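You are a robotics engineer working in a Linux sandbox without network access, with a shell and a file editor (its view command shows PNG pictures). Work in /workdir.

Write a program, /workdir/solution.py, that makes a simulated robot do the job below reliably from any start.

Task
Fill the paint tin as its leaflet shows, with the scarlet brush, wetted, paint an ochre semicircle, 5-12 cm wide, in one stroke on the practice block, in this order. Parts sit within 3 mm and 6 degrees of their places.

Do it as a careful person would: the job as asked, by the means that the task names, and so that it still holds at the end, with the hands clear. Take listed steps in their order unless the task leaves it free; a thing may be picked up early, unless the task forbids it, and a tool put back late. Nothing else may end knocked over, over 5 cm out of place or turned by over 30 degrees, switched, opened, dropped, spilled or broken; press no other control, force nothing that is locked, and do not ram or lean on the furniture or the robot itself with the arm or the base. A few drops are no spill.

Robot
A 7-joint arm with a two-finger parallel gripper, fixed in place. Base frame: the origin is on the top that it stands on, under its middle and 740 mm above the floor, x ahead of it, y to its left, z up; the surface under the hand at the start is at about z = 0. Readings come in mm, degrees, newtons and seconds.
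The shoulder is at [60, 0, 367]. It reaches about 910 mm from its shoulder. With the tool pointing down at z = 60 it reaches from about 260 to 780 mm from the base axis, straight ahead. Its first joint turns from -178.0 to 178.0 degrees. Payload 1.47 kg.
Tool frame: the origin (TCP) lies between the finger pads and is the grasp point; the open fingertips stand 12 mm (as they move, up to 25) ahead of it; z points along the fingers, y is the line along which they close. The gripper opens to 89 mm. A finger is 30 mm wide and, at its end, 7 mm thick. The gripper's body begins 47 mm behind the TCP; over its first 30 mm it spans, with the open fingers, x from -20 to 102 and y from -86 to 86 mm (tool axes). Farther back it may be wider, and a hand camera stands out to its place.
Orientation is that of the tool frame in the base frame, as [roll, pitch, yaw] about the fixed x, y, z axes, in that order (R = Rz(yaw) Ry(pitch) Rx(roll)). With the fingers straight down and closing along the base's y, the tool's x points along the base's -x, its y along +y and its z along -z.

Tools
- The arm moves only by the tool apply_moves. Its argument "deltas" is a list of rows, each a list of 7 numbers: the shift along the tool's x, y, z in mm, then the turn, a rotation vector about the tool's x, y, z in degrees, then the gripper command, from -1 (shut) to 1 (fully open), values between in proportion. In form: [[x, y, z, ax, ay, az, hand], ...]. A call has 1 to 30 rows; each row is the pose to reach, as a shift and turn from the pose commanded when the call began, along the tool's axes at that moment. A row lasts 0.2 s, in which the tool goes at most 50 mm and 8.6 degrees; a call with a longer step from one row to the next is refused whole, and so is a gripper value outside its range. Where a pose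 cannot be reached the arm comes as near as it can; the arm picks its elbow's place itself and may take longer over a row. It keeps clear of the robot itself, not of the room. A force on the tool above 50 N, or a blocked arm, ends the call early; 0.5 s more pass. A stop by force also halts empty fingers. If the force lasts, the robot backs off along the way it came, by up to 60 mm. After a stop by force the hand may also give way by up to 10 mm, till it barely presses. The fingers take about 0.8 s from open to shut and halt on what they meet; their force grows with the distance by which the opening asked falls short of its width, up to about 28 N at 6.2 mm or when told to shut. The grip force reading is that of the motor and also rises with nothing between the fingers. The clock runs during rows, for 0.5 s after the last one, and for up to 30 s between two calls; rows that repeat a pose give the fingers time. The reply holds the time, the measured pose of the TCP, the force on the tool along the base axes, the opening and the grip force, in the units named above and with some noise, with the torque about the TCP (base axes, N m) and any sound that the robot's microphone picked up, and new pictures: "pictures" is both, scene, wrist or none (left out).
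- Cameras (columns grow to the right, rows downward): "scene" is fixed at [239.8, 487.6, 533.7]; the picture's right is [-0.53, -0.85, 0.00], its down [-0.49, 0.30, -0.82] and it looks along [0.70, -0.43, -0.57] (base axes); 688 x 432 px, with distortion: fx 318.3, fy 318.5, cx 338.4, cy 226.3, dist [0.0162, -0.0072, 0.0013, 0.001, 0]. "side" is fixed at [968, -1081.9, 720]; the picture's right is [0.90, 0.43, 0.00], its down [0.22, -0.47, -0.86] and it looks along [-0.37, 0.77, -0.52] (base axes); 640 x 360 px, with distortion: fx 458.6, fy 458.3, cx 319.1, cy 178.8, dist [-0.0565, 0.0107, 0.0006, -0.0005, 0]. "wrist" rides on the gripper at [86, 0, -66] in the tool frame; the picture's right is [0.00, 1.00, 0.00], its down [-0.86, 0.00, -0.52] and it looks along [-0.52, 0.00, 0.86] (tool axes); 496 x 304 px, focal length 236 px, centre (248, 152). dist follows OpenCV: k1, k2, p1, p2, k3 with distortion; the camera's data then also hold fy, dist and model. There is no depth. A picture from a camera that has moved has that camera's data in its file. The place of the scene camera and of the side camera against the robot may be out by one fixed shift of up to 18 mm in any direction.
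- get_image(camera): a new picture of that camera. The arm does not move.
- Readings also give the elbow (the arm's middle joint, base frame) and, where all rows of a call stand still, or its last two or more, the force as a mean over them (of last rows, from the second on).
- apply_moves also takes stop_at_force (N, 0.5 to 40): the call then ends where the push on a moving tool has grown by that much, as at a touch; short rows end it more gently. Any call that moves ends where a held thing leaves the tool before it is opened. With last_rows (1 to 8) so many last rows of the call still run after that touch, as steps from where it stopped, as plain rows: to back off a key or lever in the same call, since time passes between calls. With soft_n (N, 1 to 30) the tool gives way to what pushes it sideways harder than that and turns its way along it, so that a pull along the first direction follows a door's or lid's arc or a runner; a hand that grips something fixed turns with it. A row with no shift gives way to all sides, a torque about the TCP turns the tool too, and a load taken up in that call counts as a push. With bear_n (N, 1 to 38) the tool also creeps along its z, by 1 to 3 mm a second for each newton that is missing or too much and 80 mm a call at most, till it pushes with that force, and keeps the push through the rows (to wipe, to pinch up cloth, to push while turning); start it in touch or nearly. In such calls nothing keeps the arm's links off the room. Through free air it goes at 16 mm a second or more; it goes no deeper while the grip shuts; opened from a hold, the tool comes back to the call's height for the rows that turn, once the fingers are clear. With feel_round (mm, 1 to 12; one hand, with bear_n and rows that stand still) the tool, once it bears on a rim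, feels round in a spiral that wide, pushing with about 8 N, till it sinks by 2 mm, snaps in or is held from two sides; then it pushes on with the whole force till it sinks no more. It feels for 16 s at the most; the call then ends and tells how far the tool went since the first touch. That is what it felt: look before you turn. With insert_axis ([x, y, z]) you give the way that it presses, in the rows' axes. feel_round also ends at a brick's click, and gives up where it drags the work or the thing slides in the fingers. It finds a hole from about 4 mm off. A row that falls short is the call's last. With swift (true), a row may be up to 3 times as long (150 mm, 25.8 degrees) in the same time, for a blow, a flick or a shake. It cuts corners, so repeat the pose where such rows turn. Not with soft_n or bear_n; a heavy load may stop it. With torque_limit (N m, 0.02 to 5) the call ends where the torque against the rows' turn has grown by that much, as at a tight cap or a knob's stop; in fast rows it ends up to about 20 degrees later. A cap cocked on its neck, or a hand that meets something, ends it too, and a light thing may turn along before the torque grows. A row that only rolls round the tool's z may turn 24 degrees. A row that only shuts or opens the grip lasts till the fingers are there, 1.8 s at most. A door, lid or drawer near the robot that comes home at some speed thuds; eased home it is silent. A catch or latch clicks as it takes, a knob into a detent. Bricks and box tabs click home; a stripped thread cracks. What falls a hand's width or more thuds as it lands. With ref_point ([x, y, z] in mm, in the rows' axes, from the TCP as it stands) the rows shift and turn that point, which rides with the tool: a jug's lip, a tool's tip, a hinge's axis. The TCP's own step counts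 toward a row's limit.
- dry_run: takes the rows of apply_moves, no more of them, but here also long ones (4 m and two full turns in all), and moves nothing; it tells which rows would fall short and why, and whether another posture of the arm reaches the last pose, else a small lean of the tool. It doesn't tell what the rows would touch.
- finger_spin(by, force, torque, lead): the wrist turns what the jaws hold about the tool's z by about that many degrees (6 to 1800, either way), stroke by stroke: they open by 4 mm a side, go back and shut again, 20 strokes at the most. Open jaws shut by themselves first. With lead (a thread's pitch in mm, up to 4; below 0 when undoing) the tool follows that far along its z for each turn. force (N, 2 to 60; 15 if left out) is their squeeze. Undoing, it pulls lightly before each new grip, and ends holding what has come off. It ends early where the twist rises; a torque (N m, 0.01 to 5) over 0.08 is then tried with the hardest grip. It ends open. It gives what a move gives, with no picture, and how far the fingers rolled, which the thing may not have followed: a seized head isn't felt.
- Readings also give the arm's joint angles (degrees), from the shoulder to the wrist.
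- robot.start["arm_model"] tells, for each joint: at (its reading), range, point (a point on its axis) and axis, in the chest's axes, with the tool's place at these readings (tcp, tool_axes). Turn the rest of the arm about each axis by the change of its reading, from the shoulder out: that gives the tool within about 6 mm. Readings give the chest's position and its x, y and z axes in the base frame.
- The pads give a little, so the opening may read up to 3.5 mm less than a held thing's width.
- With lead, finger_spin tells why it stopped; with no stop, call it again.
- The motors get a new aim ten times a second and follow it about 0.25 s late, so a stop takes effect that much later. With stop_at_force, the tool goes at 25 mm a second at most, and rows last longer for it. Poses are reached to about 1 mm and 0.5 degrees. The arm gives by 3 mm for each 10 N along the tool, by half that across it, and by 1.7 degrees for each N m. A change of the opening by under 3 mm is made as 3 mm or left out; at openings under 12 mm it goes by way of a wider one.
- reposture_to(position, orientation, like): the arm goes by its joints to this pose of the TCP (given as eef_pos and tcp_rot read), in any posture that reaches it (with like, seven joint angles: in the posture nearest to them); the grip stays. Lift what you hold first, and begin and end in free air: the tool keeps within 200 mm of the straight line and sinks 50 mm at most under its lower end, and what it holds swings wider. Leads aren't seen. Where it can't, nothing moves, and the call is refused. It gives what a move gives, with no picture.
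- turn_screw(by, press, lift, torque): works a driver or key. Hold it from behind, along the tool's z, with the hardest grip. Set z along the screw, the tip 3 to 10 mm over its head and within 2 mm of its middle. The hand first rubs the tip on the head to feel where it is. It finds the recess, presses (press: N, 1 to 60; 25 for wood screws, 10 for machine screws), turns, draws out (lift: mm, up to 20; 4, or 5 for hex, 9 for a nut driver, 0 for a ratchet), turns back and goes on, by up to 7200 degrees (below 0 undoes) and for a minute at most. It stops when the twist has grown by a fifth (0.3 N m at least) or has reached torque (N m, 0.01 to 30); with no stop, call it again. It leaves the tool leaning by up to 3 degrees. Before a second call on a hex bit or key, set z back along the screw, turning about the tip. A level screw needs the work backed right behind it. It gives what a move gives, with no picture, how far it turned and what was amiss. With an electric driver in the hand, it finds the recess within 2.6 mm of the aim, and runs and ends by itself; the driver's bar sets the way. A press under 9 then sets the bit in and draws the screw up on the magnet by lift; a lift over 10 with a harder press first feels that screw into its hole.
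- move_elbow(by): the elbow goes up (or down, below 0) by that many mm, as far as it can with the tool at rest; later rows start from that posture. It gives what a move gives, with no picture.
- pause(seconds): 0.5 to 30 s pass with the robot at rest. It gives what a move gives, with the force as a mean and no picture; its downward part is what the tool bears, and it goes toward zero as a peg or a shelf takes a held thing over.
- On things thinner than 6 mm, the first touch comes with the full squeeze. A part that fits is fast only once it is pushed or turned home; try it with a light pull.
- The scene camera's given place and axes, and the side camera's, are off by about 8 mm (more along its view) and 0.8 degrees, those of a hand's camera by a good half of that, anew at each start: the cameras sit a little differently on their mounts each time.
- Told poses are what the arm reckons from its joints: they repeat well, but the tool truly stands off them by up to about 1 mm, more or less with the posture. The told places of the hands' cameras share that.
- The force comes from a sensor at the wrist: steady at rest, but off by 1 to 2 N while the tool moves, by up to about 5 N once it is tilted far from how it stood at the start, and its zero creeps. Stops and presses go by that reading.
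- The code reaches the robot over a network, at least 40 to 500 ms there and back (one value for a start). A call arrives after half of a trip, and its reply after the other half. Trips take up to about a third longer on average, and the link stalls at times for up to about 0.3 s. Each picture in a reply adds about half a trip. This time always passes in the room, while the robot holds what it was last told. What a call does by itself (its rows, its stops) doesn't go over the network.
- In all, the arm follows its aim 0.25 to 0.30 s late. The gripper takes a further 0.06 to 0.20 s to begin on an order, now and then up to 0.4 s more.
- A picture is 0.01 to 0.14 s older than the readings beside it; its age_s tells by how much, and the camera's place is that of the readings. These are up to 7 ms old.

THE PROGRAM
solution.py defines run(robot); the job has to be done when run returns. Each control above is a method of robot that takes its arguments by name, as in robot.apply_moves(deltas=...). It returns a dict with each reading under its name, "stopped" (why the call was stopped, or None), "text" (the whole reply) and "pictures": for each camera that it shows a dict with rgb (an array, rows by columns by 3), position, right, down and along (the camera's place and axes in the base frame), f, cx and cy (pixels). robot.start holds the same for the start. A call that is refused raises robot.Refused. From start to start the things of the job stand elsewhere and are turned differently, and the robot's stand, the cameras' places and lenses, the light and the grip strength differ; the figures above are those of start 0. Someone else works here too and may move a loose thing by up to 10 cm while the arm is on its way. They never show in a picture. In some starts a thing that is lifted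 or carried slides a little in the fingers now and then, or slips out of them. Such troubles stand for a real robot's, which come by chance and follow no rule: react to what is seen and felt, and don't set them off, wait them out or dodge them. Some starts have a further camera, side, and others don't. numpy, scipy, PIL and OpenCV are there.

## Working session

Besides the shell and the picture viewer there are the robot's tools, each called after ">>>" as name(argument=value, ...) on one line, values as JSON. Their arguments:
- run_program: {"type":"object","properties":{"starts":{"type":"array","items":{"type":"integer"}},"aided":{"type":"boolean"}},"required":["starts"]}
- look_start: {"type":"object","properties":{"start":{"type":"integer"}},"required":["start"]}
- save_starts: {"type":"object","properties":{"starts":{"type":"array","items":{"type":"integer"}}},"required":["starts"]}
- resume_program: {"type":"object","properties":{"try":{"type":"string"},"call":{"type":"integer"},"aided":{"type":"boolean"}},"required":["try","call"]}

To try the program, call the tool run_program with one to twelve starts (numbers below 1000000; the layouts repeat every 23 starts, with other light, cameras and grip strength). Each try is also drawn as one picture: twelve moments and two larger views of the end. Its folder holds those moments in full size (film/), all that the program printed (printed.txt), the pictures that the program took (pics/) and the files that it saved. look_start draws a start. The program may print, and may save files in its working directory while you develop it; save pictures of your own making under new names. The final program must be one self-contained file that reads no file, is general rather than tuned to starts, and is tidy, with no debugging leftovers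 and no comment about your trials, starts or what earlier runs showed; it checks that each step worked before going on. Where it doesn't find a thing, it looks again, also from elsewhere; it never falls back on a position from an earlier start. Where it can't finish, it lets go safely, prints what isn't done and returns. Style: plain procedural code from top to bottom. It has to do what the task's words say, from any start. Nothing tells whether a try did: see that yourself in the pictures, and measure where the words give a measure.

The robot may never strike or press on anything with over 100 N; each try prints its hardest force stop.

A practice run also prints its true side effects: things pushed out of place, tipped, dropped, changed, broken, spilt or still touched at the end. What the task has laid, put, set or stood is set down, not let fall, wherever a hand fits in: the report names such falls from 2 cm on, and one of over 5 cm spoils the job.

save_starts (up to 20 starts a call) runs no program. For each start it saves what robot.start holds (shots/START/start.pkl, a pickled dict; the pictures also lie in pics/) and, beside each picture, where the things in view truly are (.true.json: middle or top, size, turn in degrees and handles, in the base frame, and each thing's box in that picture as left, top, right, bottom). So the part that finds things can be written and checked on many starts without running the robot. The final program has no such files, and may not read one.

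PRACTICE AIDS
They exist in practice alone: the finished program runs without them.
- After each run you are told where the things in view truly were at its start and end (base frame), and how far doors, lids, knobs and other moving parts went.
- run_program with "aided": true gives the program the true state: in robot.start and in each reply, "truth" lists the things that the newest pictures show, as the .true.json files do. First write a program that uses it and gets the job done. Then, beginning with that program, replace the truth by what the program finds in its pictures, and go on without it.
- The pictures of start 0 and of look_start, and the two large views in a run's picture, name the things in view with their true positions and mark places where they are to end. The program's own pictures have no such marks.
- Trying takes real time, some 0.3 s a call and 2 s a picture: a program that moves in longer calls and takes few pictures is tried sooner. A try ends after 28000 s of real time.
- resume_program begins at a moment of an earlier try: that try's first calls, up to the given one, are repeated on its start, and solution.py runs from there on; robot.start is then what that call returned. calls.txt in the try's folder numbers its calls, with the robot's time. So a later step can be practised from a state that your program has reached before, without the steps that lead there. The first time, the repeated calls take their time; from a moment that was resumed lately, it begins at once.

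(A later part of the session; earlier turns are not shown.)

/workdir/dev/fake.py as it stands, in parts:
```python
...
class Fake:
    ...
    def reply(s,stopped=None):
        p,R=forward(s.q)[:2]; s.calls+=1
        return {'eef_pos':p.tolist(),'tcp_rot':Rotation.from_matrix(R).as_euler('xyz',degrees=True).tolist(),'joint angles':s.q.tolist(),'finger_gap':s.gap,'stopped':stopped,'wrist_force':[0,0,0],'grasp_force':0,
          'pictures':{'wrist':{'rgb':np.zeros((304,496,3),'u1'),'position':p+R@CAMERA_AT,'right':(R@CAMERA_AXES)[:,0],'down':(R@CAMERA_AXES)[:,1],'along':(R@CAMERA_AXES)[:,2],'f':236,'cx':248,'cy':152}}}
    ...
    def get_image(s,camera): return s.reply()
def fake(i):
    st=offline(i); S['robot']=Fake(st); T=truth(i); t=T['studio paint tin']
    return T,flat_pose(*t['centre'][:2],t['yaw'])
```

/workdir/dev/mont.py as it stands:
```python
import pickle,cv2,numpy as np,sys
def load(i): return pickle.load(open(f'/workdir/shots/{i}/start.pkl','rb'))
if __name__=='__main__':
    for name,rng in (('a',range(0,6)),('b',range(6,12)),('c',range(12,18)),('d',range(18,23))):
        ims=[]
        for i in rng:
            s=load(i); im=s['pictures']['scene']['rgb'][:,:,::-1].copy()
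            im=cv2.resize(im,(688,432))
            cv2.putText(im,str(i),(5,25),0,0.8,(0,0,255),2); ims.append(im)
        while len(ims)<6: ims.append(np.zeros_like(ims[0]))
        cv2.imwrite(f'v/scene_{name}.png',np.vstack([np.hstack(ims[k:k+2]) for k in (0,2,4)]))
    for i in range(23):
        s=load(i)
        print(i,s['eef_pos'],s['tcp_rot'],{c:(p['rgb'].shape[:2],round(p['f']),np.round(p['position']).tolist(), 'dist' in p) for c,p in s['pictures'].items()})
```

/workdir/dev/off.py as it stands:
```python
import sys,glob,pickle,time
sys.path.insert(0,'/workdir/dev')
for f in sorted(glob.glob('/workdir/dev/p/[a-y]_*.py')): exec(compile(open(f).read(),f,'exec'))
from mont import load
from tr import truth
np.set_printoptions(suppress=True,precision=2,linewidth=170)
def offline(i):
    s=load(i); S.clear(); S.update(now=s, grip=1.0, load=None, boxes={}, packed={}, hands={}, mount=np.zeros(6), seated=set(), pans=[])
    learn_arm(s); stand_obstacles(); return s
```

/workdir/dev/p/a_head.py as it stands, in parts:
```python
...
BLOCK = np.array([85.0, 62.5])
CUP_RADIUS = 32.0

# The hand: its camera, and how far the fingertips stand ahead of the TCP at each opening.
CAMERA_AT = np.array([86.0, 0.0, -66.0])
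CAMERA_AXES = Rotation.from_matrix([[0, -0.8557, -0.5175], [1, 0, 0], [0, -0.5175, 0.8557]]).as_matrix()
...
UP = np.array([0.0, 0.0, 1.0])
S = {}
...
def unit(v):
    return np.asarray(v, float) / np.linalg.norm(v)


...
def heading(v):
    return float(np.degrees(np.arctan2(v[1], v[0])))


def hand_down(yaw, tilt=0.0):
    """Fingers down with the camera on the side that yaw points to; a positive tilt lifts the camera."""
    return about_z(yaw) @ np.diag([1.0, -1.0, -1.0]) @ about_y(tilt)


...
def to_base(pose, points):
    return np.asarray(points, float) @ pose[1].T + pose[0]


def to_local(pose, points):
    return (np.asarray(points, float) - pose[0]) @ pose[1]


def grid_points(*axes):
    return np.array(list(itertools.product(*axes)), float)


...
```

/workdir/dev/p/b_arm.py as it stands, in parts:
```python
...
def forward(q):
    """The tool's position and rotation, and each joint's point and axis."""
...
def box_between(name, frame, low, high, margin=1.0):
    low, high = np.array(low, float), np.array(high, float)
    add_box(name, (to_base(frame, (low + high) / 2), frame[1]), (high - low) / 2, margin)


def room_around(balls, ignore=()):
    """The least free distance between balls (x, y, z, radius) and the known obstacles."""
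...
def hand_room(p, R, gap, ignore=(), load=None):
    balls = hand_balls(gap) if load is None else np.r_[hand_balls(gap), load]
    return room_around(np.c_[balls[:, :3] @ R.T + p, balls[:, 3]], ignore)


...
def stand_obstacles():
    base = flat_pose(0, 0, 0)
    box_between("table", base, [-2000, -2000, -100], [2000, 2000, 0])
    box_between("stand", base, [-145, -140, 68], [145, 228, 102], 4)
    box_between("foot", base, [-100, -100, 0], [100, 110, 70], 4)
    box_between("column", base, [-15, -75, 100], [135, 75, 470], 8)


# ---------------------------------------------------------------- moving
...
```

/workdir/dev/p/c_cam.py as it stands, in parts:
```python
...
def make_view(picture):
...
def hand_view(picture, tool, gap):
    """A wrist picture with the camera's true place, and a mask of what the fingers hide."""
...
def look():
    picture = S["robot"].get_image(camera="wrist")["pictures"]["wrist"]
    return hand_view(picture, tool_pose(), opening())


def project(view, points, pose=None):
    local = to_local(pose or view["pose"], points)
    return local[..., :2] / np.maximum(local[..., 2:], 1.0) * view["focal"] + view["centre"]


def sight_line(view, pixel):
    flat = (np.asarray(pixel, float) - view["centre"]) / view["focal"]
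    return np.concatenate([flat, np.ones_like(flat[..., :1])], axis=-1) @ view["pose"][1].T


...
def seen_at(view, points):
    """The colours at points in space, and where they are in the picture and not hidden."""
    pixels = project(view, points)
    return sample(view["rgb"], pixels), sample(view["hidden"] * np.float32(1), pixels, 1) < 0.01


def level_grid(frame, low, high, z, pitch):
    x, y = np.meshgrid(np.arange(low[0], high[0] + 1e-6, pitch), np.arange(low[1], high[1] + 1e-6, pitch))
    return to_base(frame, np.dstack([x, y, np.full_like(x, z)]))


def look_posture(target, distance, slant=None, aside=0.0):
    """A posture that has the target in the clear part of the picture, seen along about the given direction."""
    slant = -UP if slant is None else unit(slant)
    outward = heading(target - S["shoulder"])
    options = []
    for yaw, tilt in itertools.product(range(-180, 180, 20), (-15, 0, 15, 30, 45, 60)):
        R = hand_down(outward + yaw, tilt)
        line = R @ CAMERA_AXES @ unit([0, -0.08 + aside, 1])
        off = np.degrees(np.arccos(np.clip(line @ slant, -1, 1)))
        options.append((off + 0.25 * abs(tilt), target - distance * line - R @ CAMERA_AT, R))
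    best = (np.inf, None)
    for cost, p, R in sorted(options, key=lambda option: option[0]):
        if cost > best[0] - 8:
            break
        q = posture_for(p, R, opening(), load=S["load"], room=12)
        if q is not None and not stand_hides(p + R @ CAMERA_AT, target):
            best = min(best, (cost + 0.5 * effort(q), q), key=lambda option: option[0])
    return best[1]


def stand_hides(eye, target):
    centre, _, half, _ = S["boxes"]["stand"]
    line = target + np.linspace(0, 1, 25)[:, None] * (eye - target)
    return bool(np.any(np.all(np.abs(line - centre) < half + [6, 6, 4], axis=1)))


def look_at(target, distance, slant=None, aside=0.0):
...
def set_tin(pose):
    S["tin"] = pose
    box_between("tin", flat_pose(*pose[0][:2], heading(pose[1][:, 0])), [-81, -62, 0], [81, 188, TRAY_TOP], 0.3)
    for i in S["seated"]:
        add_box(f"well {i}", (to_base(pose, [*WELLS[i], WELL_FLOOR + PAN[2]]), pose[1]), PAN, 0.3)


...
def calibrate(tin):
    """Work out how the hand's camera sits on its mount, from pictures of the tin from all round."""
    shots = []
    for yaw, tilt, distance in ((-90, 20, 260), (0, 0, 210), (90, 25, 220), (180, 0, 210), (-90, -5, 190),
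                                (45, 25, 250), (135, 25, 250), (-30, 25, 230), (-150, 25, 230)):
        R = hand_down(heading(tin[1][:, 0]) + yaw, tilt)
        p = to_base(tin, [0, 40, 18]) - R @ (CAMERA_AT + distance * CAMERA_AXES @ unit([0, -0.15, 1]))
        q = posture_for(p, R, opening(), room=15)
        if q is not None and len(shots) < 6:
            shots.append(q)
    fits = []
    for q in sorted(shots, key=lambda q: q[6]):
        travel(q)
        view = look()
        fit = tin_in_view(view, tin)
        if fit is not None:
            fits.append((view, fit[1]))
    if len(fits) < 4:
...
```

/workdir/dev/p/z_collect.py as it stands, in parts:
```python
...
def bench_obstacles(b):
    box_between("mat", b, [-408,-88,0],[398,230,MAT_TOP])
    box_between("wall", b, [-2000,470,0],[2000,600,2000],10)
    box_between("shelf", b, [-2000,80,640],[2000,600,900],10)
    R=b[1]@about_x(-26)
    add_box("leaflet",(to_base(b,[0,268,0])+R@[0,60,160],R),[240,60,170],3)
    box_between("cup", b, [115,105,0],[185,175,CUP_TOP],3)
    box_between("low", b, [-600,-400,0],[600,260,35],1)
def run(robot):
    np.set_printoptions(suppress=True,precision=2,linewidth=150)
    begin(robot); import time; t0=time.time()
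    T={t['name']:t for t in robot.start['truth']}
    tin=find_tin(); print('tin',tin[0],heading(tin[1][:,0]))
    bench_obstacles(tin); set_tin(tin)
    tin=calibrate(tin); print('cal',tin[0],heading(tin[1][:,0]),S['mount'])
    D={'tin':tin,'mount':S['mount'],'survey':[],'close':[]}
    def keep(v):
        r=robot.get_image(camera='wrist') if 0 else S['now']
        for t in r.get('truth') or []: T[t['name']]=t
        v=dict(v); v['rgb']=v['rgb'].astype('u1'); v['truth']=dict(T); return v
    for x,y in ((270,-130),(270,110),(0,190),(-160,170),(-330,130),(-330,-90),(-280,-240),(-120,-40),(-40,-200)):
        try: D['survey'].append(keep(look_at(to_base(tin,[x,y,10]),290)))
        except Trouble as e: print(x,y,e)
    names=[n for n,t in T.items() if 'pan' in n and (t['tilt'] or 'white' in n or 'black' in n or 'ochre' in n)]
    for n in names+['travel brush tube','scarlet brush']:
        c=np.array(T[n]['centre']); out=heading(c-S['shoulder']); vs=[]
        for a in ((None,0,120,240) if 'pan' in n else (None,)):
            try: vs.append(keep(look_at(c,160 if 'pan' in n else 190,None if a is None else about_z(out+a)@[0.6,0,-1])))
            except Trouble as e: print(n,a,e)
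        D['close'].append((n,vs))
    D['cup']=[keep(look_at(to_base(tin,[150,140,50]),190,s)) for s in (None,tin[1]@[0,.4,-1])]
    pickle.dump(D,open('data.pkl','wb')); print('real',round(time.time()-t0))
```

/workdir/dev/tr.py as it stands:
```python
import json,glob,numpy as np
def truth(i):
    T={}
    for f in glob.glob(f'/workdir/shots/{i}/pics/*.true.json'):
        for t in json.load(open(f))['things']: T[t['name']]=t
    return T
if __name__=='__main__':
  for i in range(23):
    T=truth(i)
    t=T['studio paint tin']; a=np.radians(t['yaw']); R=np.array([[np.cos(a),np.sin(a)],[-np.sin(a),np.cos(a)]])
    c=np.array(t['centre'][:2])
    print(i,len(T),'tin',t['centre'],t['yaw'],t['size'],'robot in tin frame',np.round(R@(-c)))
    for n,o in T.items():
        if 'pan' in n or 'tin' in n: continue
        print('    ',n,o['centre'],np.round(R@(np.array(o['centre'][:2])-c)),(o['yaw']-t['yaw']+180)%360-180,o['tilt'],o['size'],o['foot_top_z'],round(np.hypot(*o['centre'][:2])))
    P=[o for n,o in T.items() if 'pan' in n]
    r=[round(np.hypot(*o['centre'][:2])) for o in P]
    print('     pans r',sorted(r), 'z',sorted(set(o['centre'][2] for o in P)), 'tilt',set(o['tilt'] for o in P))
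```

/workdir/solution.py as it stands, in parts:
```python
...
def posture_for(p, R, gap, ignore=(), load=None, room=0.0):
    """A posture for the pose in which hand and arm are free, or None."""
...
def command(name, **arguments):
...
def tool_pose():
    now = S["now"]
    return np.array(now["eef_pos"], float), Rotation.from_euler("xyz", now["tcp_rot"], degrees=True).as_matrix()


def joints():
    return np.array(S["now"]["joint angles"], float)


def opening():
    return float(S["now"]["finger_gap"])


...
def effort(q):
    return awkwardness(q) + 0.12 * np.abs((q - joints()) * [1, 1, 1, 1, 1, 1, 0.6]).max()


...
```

```bash
cd /workdir && python3 - <<'EOF'
import re
p='dev/p/c_cam.py'; s=open(p).read()
s=s.replace('''    picture = S["robot"].get_image(camera="wrist")["pictures"]["wrist"]
    return hand_view(picture, tool_pose(), opening())
''','''    reply = command("apply_moves", deltas=[[0, 0, 0, 0, 0, 0, S["grip"]]], pictures="wrist")
    return hand_view(reply["pictures"]["wrist"], tool_pose(), opening())
''')
s=s.replace('''def stand_hides(eye, target):
    centre, _, half, _ = S["boxes"]["stand"]
    line = target + np.linspace(0, 1, 25)[:, None] * (eye - target)
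    return bool(np.any(np.all(np.abs(line - centre) < half + [6, 6, 4], axis=1)))
''','''def stand_hides(eye, points, margin=8.0):
    """Where the robot's own stand lies between the eye and the points."""
    hidden = np.zeros(np.shape(points)[:-1], bool)
    for name in ("stand", "foot", "column"):
        centre, _, half, _ = S["boxes"][name]
        ends = np.array([centre + side * (half + margin) - points for side in (-1, 1)]) / (eye - points + 1e-9)
        hidden |= np.maximum(ends.min(axis=0).max(axis=-1), 0) < np.minimum(ends.max(axis=0).min(axis=-1), 1)
    return hidden
''')
s=s.replace("best = min(best, (cost + 0.5 * effort(q), q)","best = min(best, (cost + 0.35 * effort(q), q)").replace("if cost > best[0] - 8:","if cost > best[0] - 3:").replace("off + 0.25 * abs(tilt)","off + 0.15 * abs(tilt)")
s=s.replace('''    for yaw, tilt, distance in ((-90, 20, 260), (0, 0, 210), (90, 25, 220), (180, 0, 210), (-90, -5, 190),
                                (45, 25, 250), (135, 25, 250), (-30, 25, 230), (-150, 25, 230)):
        R = hand_down(heading(tin[1][:, 0]) + yaw, tilt)
        p = to_base(tin, [0, 40, 18]) - R @ (CAMERA_AT + distance * CAMERA_AXES @ unit([0, -0.15, 1]))
        q = posture_for(p, R, opening(), room=15)
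        if q is not None and len(shots) < 6:
''','''    for yaw, tilt, distance, aside in ((0, 0, 220, 0.4), (0, 0, 220, -0.3), (180, 0, 220, -0.4), (180, 0, 220, 0.3),
                                       (-90, 25, 280, 0.5), (-90, 25, 280, -0.5), (90, 25, 220, 0), (-90, -5, 190, 0),
                                       (45, 25, 250, 0), (135, 25, 250, 0), (-30, 25, 230, 0), (-150, 25, 230, 0)):
        R = hand_down(heading(tin[1][:, 0]) + yaw, tilt)
        p = to_base(tin, [0, 40, 18]) - R @ (CAMERA_AT + distance * CAMERA_AXES @ unit([aside, -0.15, 1]))
        q = posture_for(p, R, opening(), room=15)
        if q is not None and len(shots) < 8:
''')
open(p,'w').write(s)
open('dev/p/d_survey.py','w').write('''# ---------------------------------------------------------------- the bench

def bench_grid(z, pitch):
    return level_grid(S["tin"], BENCH_LOW, BENCH_HIGH, z, pitch)


def clear_sight(view, points):
    """Where a picture shows the points, steeply enough from above."""
    line = points - view["pose"][0]
    steep = np.linalg.norm(line[..., :2], axis=-1) < -1.15 * line[..., 2]
    return seen_at(view, points)[1] & steep & ~stand_hides(view["pose"][0], points, 2)


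def survey(height, slant=None):
    """Pictures from above that together show the bench within the arm's reach."""
    cells = bench_grid(10, 10)
    wanted = (np.linalg.norm(cells - S["shoulder"] * [1, 1, 0], axis=2) < 900) & ~stand_hides(cells + 900 * UP, cells, 15)
    views = []
    for _ in range(16):
        density = cv2.GaussianBlur(wanted.astype(np.float32), (0, 0), 6, borderType=cv2.BORDER_CONSTANT) * wanted
        if density.max() < 0.05:
            break
        target = cells.reshape(-1, 3)[density.argmax()]
        wanted &= np.linalg.norm(cells - target, axis=2) > 40
        try:
            views.append(look_at(target, height, slant))
        except Trouble:
            continue
        wanted &= cv2.erode(clear_sight(views[-1], cells).astype(np.uint8), np.ones((5, 5), np.uint8)) == 0
    return views


''')
p='dev/p/a_head.py'; s=open(p).read()
s=s.replace("CUP_RADIUS = 32.0\n","CUP_RADIUS = 32.0\nBENCH_LOW, BENCH_HIGH = (-450, -310), (450, 290)\n")
open(p,'w').write(s)
p='dev/p/z_collect.py'; s=open(p).read()
a=s.index("    for x,y in ((270"); b=s.index("    names=")
s=s[:a]+"    D['survey']=[keep(v) for v in survey(300)]\n"+s[b:]
s=s.replace("def run(robot):","""_travel=travel
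def travel(q):
    b=joints()
    try: _travel(q)
    except Trouble as e: print('TRAVEL',e,b.tolist(),q.round(1).tolist(),opening()); raise
    if np.abs(joints()-q).max()>6: print('posture off',q,joints())
def run(robot):""")
s=s.replace("or 'black' in n or 'ochre' in n)","or 'lemon' in n)").replace("((None,0,120,240) if 'pan' in n else (None,))","(((None,0,120,240) if T[n]['tilt'] or 'white' in n else (0,)) if 'pan' in n else (None,))")
s=s.replace("    D['cup']=[keep(look_at(to_base(tin,[150,140,50]),190,s)) for s in (None,tin[1]@[0,.4,-1])]","    D['cup']=[keep(look_at(to_base(tin,[150,140,50]),190))]")
open(p,'w').write(s)
EOF
cat > dev/t2.py <<'EOF'
exec(open('dev/off.py').read()); exec(open('dev/fake.py').read()); exec(open('dev/p/z_collect.py').read())
for i in (2,3,5,9,16):
    T,tin=fake(i); bench_obstacles(tin); set_tin(tin); t=time.time()
    vs=survey(300); cells=bench_grid(10,10)
    miss=[n for n,o in T.items() if not any(clear_sight(v,np.array(o['centre'])+grid_points((-15,15),(-15,15),(0,))).all() for v in vs)]
    print(i,len(vs),S['robot'].calls,round(time.time()-t,1),miss)
EOF
python3 dev/t2.py; cat dev/p/[a-y]_*.py dev/p/z_collect.py > solution.py
```

```text
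2 12 42 1.1 []
TRAVEL no free way [88.8, -35.9, -68.4, 130.5, -35.8, 68.8, -140.5] [80.0, 9.0, 0.0, 142.3, 0.0, -1.3, -0.1] 88.8
TRAVEL no free way [88.8, -35.9, -68.4, 130.5, -35.8, 68.8, -140.5] [56.0, -13.0, -0.0, 168.5, 0.0, -5.5, -0.0] 88.8
TRAVEL no free way [88.8, -35.9, -68.4, 130.5, -35.8, 68.8, -140.5] [-0.2, -3.4, -0.4, 142.7, 27.4, 62.1, -143.0] 88.8
TRAVEL no free way [88.8, -35.9, -68.4, 130.5, -35.8, 68.8, -140.5] [64.6, 22.9, 0.0, 121.0, 0.0, 6.0, -0.0] 88.8
TRAVEL no free way [88.8, -35.9, -68.4, 130.5, -35.8, 68.8, -140.5] [67.8, 20.2, 1.6, 111.4, 20.6, 72.3, -146.9] 88.8
TRAVEL no free way [88.8, -35.9, -68.4, 130.5, -35.8, 68.8, -140.5] [90.0, 22.1, 0.0, 122.3, 0.0, 5.6, -0.0] 88.8
TRAVEL no free way [88.8, -35.9, -68.4, 130.5, -35.8, 68.8, -140.5] [16.2, 4.9, 0.9, 134.3, 37.4, 53.7, -127.2] 88.8
TRAVEL no free way [88.8, -35.9, -68.4, 130.5, -35.8, 68.8, -140.5] [55.5, 9.5, 0.0, 141.5, 0.0, -1.1, -0.0] 88.8
TRAVEL no free way [88.8, -35.9, -68.4, 130.5, -35.8, 68.8, -140.5] [76.1, 28.2, 0.0, 112.4, 0.0, 9.4, -0.0] 88.8
TRAVEL no free way [88.8, -35.9, -68.4, 130.5, -35.8, 68.8, -140.5] [-24.8, -14.7, -1.4, 154.0, 24.6, 63.6, -146.4] 88.8
TRAVEL no free way [88.8, -35.9, -68.4, 130.5, -35.8, 68.8, -140.5] [46.9, 10.4, 0.8, 125.0, 20.6, 69.2, -150.1] 88.8
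TRAVEL no free way [88.8, -35.9, -68.4, 130.5, -35.8, 68.8, -140.5] [93.2, 1.8, 0.0, 152.0, 0.2, -3.8, -0.1] 88.8
TRAVEL no free way [88.8, -35.9, -68.4, 130.5, -35.8, 68.8, -140.5] [69.5, -1.1, -0.0, 155.7, 0.2, -4.6, -0.2] 88.8
TRAVEL no free way [88.8, -35.9, -68.4, 130.5, -35.8, 68.8, -140.5] [64.1, 39.1, 0.0, 93.7, 0.0, 17.2, -0.0] 88.8
TRAVEL no free way [88.8, -35.9, -68.4, 130.5, -35.8, 68.8, -140.5] [-16.6, 4.9, 0.6, 133.0, 28.4, 62.4, -140.2] 88.8
TRAVEL no free way [88.8, -35.9, -68.4, 130.5, -35.8, 68.8, -140.5] [20.3, -6.4, -0.7, 146.0, 26.8, 62.3, -144.0] 88.8
3 0 0 2.4 ['studio paint tin', 'lemon yellow whole pan', 'yellow ochre whole pan', 'orange whole pan', 'cadmium red whole pan', 'rose whole pan', 'violet whole pan', 'cobalt blue whole pan', 'turquoise whole pan', 'sap green whole pan', 'burnt umber whole pan', 'lamp black whole pan', 'chinese white whole pan', 'travel brush tube', 'scarlet brush', 'practice block']
TRAVEL no free way [17.561164909091957, 12.15077062716878, -0.9866677904666972, 122.67660658415548, -20.62557951879566, 69.67972302532829, 149.57466049991342] [65.3, 46.0, -0.0, 81.6, -0.0, 22.4, 0.0] 89.0
TRAVEL no free way [17.561164909091957, 12.15077062716878, -0.9866677904666972, 122.67660658415548, -20.62557951879566, 69.67972302532829, 149.57466049991342] [61.8, 41.8, -2.9, 77.2, -19.5, 82.9, 139.7] 89.0
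TRAVEL no free way [17.561164909091957, 12.15077062716878, -0.9866677904666972, 122.67660658415548, -20.62557951879566, 69.67972302532829, 149.57466049991342] [74.6, 41.0, -0.0, 90.4, -0.0, 18.6, 0.0] 89.0
5 12 40 1.4 []
9 13 47 1.2 []
TRAVEL no free way [4.5, 6.6, 22.7, 120.8, -3.2, 53.2, -151.0] [63.1, 41.6, 2.9, 77.6, 19.5, 82.8, -139.7] 88.8
TRAVEL no free way [4.5, 6.6, 22.7, 120.8, -3.2, 53.2, -151.0] [34.8, 23.0, 1.8, 107.2, 20.5, 73.4, -146.0] 88.8
TRAVEL no free way [86.88035125043609, 1.7826075643585613, 0.2188767310577191, 136.79104232265436, 28.160852773879697, 62.13924046429566, -141.32553591146785] [-33.7, 15.8, 1.3, 117.6, 20.7, 70.7, -148.4] 89.0
16 11 40 1.8 []
```

```bash
cd /workdir && cat > dev/t3.py <<'EOF'
exec(open('dev/off.py').read()); exec(open('dev/fake.py').read()); exec(open('dev/p/z_collect.py').read())
def who(q,gap=89):
    p,R,pts,_=forward(q); out=[]
    for n in S['boxes']:
        ig=tuple(k for k in S['boxes'] if k!=n)
        h=hand_room(p,R,gap,ig); along=np.linspace(0,1,5)[:,None]
        a=room_around(np.c_[pts[5]+along*(pts[3]-pts[5]),[68,78,72,72,80]],ig) if n!='column' else 99
        if min(h,a)<15: out.append((n,round(h),round(a)))
    return out
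for i,a,b in ((3,[88.8,-35.9,-68.4,130.5,-35.8,68.8,-140.5],[67.8,20.2,1.6,111.4,20.6,72.3,-146.9]),(5,[17.6,12.2,-1,122.7,-20.6,69.7,149.6],[61.8,41.8,-2.9,77.2,-19.5,82.9,139.7]),(16,[4.5,6.6,22.7,120.8,-3.2,53.2,-151.0],[34.8,23.0,1.8,107.2,20.5,73.4,-146.0]),(16,[86.9,1.8,.2,136.8,28.2,62.1,-141.3],[-33.7,15.8,1.3,117.6,20.7,70.7,-148.4])):
    T,tin=fake(i); bench_obstacles(tin); set_tin(tin); a=np.array(a); b=np.array(b); print(i,tin[0],heading(tin[1][:,0]))
    for t in np.linspace(0,1,6): q=a+t*(b-a); print('  ',forward(q)[0],forward(q)[2][3],who(q))
EOF
python3 dev/t3.py
```

```text
3 [230. 360.   0.] -90.0
   [456.94  73.69 303.5 ] [ 105.58 -157.07  615.76] [('shelf', 23, -15)]
   [440.92 146.6  348.32] [ 93.65 -98.07 646.09] [('shelf', -21, -55)]
   [401.33 234.32 352.91] [ 88.71 -34.45 661.36] [('shelf', -25, -51)]
   [338.24 319.85 320.11] [ 91.19  29.11 661.71] [('shelf', 9, -18)]
   [251.33 389.01 264.41] [100.55  88.38 648.48] []
   [143.08 435.44 208.9 ] [115.52 140.06 623.9 ] []
5 [230. 360.   0.] -90.0
   [450.62  40.65 208.86] [168.13  33.28 642.25] [('shelf', 152, 1)]
   [477.21 112.79 213.12] [186.75  61.57 629.1 ] [('shelf', 148, -6)]
   [488.01 192.29 215.21] [197.43  95.23 613.16] [('shelf', 146, -2)]
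   [481.41 275.57 215.23] [198.97 132.03 594.59] [('shelf', 146, 12)]
   [456.6  358.73 213.31] [190.82 169.54 573.6 ] []
   [413.69 437.71 209.62] [173.03 205.25 550.41] []
16 [230. 310.   0.] -90.0
   [488.4  214.63 262.16] [139.66  26.51 652.56] [('shelf', 65, -16)]
   [469.79 238.03 249.04] [154.29  34.49 647.18] [('shelf', 80, -13)]
   [449.21 261.67 236.97] [167.38  45.6  640.79] [('shelf', 96, -7)]
   [427.01 285.28 226.22] [178.39  59.53 633.46] [('shelf', 114, -2)]
   [403.53 308.69 216.94] [186.88  75.87 625.26] [('shelf', 133, -2)]
   [379.06 331.78 209.15] [192.46  94.17 616.26] [('shelf', 152, 3)]
16 [230. 310.   0.] -90.0
   [ -8.94 350.2  209.18] [ 62.87  61.5  658.27] []
   [146.44 359.08 210.46] [ 94.06  67.5  654.91] []
   [295.95 299.8  211.12] [129.47  56.45 650.86] []
   [410.18 179.41 211.18] [159.75  26.65 646.14] [('shelf', 150, 7)]
   [464.81  17.42 210.65] [175.3  -18.62 640.74] [('shelf', 150, -6)]
   [ 445.79 -157.39  209.55] [168.76 -71.42 634.7 ] [('shelf', 152, 10)]
```

```bash
cd /workdir && cat > dev/t4.py <<'EOF'
exec(open('dev/off.py').read()); exec(open('dev/fake.py').read()); exec(open('dev/p/z_collect.py').read())
ims=[]
for i in range(23):
    T,tin=fake(i); st=S['now']
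    if 'side' not in st['pictures'] or len(ims)>=4 or i in (0,1,7): continue
    v=make_view(st['pictures']['side']); im=cv2.resize(v['rgb'].astype('u1')[:,:,::-1],None,fx=1.5,fy=1.5,interpolation=cv2.INTER_CUBIC)
    def line(a,b,c):
        P=project(v,np.linspace(a,b,20))*1.5
        cv2.polylines(im,[np.round(P).astype(np.int32)],False,c,1)
    for z in (680,): line(to_base(tin,[-600,90,z]),to_base(tin,[600,90,z]),(0,0,255)); line(to_base(tin,[-600,480,z]),to_base(tin,[600,480,z]),(0,0,255))
    p,R,pts,ax=forward(joints()); al=np.linspace(0,1,5)[:,None]
    for c,r in zip(pts[5]+al*(pts[3]-pts[5]),[68,78,72,72,80]):
        d=to_local(v['pose'],c)[2]; cv2.circle(im,tuple(np.round(project(v,c)*1.5).astype(int)),int(r*v['focal'][0]/d*1.5),(0,255,0),1)
    cv2.putText(im,str(i),(5,25),0,.8,(0,0,255),2); ims.append(cv2.resize(im,(960,540)))
cv2.imwrite('v/a.png',np.vstack([np.hstack(ims[:2]),np.hstack(ims[2:])]))
EOF
python3 dev/t4.py
```

```text
(no output)
```

View /workdir/v/a.png

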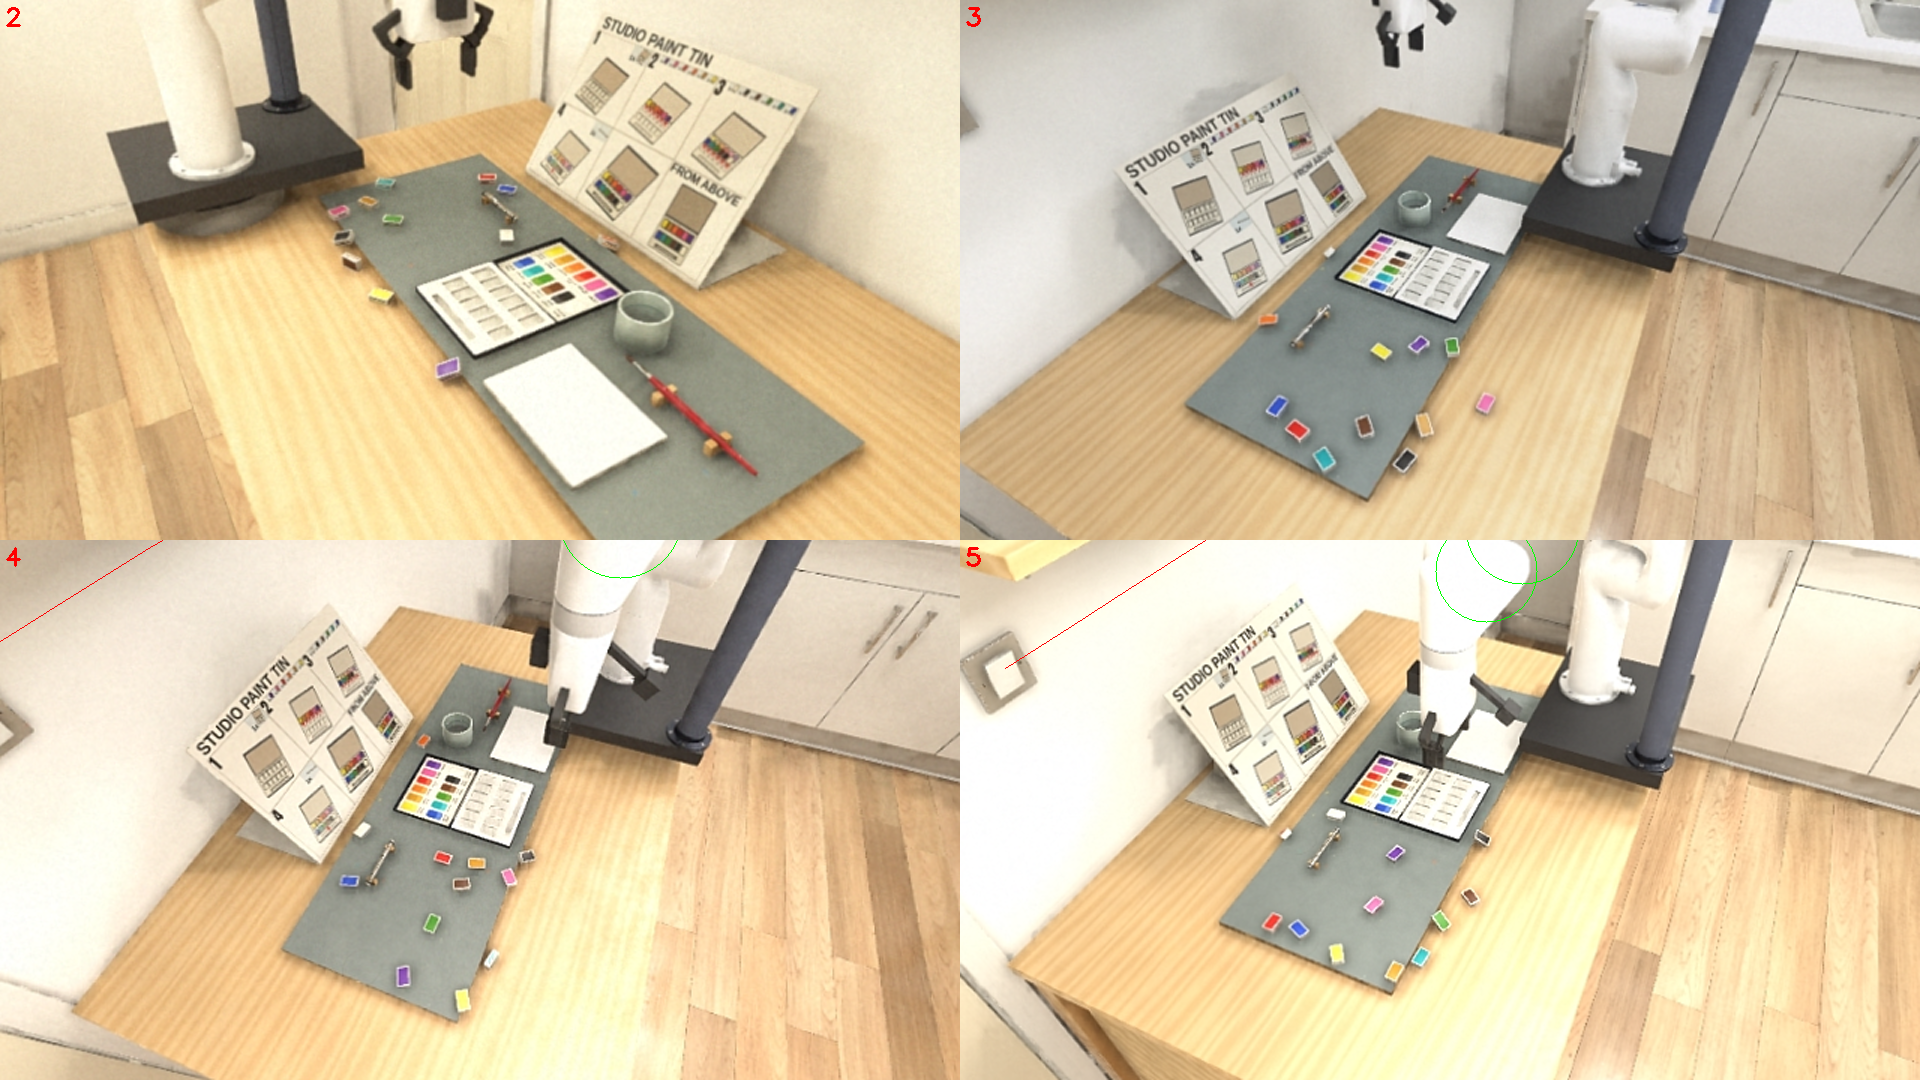

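```bash
cd /workdir && cat > dev/t4.py <<'EOF'
exec(open('dev/off.py').read()); exec(open('dev/fake.py').read()); exec(open('dev/p/z_collect.py').read())
ims=[]
for i in range(23):
    T,tin=fake(i); st=S['now']
    for c in ('scene','side'):
        if c not in st['pictures']: continue
        v=make_view(st['pictures'][c]); H,W=v['rgb'].shape[:2]
        P=to_base(tin,grid_points(np.linspace(-500,500,11),(250,350,480),(750,800))); px=project(v,P); d=to_local(v['pose'],P)[:,2]
        n=((px>0)&(px<[W,H])).all(1)&(d>50)
        ims.append((n.sum(),i,c,v,tin))
ims.sort(key=lambda a:-a[0]); out=[]
for n,i,c,v,tin in ims[:6]:
    print(n,i,c,to_local(tin,v['pose'][0]))
    im=cv2.resize(v['rgb'].astype('u1')[:,:,::-1],(640,400)); cv2.putText(im,f'{i} {c} {v["rgb"].shape}',(5,395),0,.6,(0,0,255),2); out.append(im)
cv2.imwrite('v/a.png',np.vstack([np.hstack(out[:3]),np.hstack(out[3:])]))
EOF
python3 dev/t4.py
```

```text
66 7 scene [ -89.8 -852.3  543.3]
66 18 scene [-102.  -712.9  696.8]
59 10 scene [ -20.5  -591.87  541.1 ]
41 9 scene [783.5 174.9 540.7]
22 5 scene [834.1 163.1 540.5]
6 6 side [-1154.65  -533.81  1120.7 ]
```

View /workdir/v/a.png

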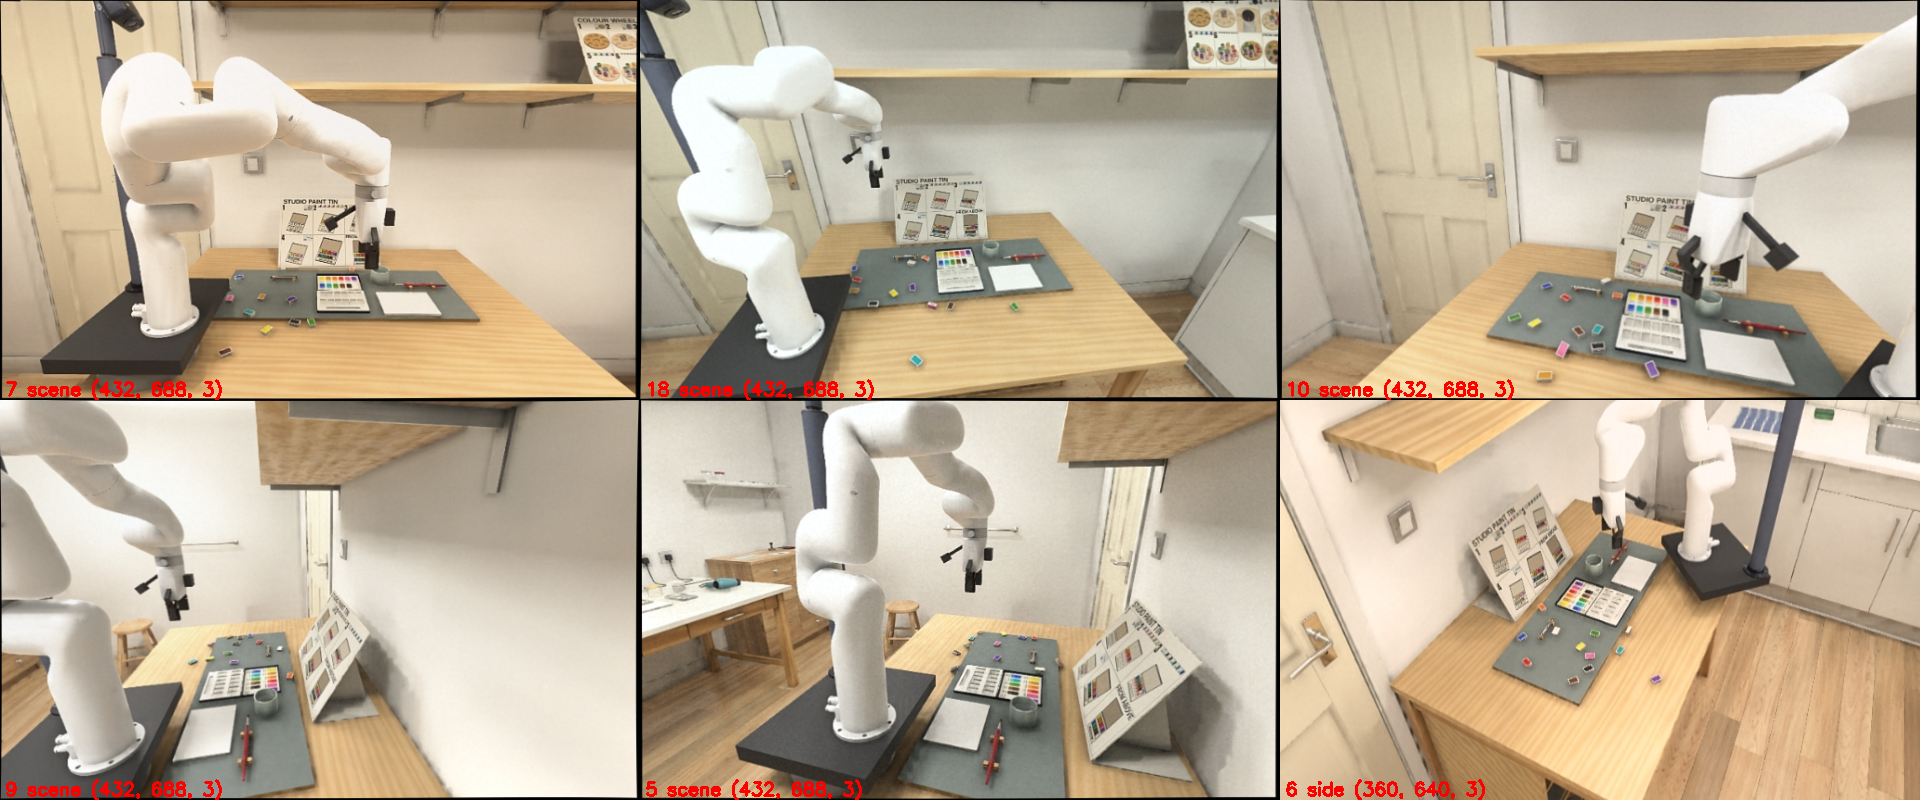

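```bash
cd /workdir && cat > dev/t4.py <<'EOF'
exec(open('dev/off.py').read()); exec(open('dev/fake.py').read())
def tri(obs,intin):
    A=np.zeros((3,3));b=np.zeros(3);L=[]
    for i,c,px,size in obs:
        T,tin=fake(i); v=make_view(S['now']['pictures'][c]); H,W=v['rgb'].shape[:2]
        d=unit(sight_line(v,np.array(px)*[W/size[0],H/size[1]])); o=v['pose'][0]
        if intin: d=d@tin[1]; o=to_local(tin,o)
        M=np.eye(3)-np.outer(d,d); A+=M; b+=M@o; L.append((M,o))
    x=np.linalg.solve(A,b); return x,[round(np.linalg.norm(M@(x-o))) for M,o in L]
s=(640,400); t=(960,540)
print('shelf',tri([(10,'scene',(198,53),s),(9,'scene',(261,85),s),(5,'scene',(418,62),s),(6,'side',(160,72),s),(5,'side',(55,40),t)],1))
print('bracket low',tri([(10,'scene',(263,107),s),(5,'scene',(523,92),s),(6,'side',(75,80),s)],1))
print('switch',tri([(10,'scene',(287,150),s),(5,'scene',(518,146),s),(6,'side',(123,122),s),(9,'scene',(344,150),s)],1))
print('post foot',tri([(2,'side',(286,100),t),(3,'side',(703,235),t),(4,'side',(690,192),t),(5,'side',(690,213),t),(6,'side',(476,172),s)],0))
print('plate corner',tri([(3,'side',(713,259),t),(4,'side',(702,213),t),(5,'side',(700,237),t)],0))
print('plate corner2',tri([(2,'side',(364,149),t),(3,'side',(562,201),t),(5,'side',(560,187),t)],0))
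EOF
python3 dev/t4.py
```

```text
shelf (array([-499.5 ,  183.77,  678.9 ]), [16, 6, 22, 14, 5])
bracket low (array([-458.44,  539.59,  561.12]), [16, 15, 13])
switch (array([-362.76,  526.05,  398.76]), [15, 19, 15, 9])
post foot (array([-101.56,  174.75,  121.07]), [5, 2, 10, 6, 16])
plate corner (array([-127.78,  224.97,  122.32]), [5, 10, 5])
plate corner2 (array([150.95, 207.08, 126.94]), [9, 9, 4])
```

```bash
cd /workdir && python3 - <<'EOF'
p='dev/p/b_arm.py'; s=open(p).read()
s=s.replace('''    box_between("column", base, [-15, -75, 100], [135, 75, 470], 8)
''','''    box_between("column", base, [-15, -75, 100], [135, 75, 470], 8)
    box_between("post", base, [-135, 140, 100], [-65, 210, 900], 8)
''')
open(p,'w').write(s)
p='dev/p/z_collect.py'; s=open(p).read()
s=s.replace("[-2000,470,0]","[-2000,490,0]").replace("[-2000,80,640]","[-2000,165,670]").replace(",[2000,600,900],10)",",[2000,600,900],5)")
open(p,'w').write(s)
EOF
sed -i 's/for i in (2,3,5,9,16)/for i in range(23)/' dev/t2.py; python3 dev/t2.py | cut -c1-200; cat dev/p/[a-y]_*.py dev/p/z_collect.py > solution.py
```

```text
0 12 36 1.2 []
1 11 41 1.3 []
2 12 42 1.2 []
3 12 49 1.4 []
4 12 39 1.2 []
5 11 36 1.3 []
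6 11 34 1.1 []
7 12 43 1.2 []
8 10 33 1.2 []
9 13 47 1.6 []
10 12 47 1.5 []
11 10 35 1.2 []
12 12 47 1.2 []
13 12 49 1.5 []
14 11 37 1.1 []
15 13 39 1.2 []
16 12 47 1.4 []
17 13 48 1.3 []
18 12 41 1.2 []
19 11 36 1.1 []
20 12 39 1.2 []
21 12 46 1.4 []
22 12 42 1.1 []
```

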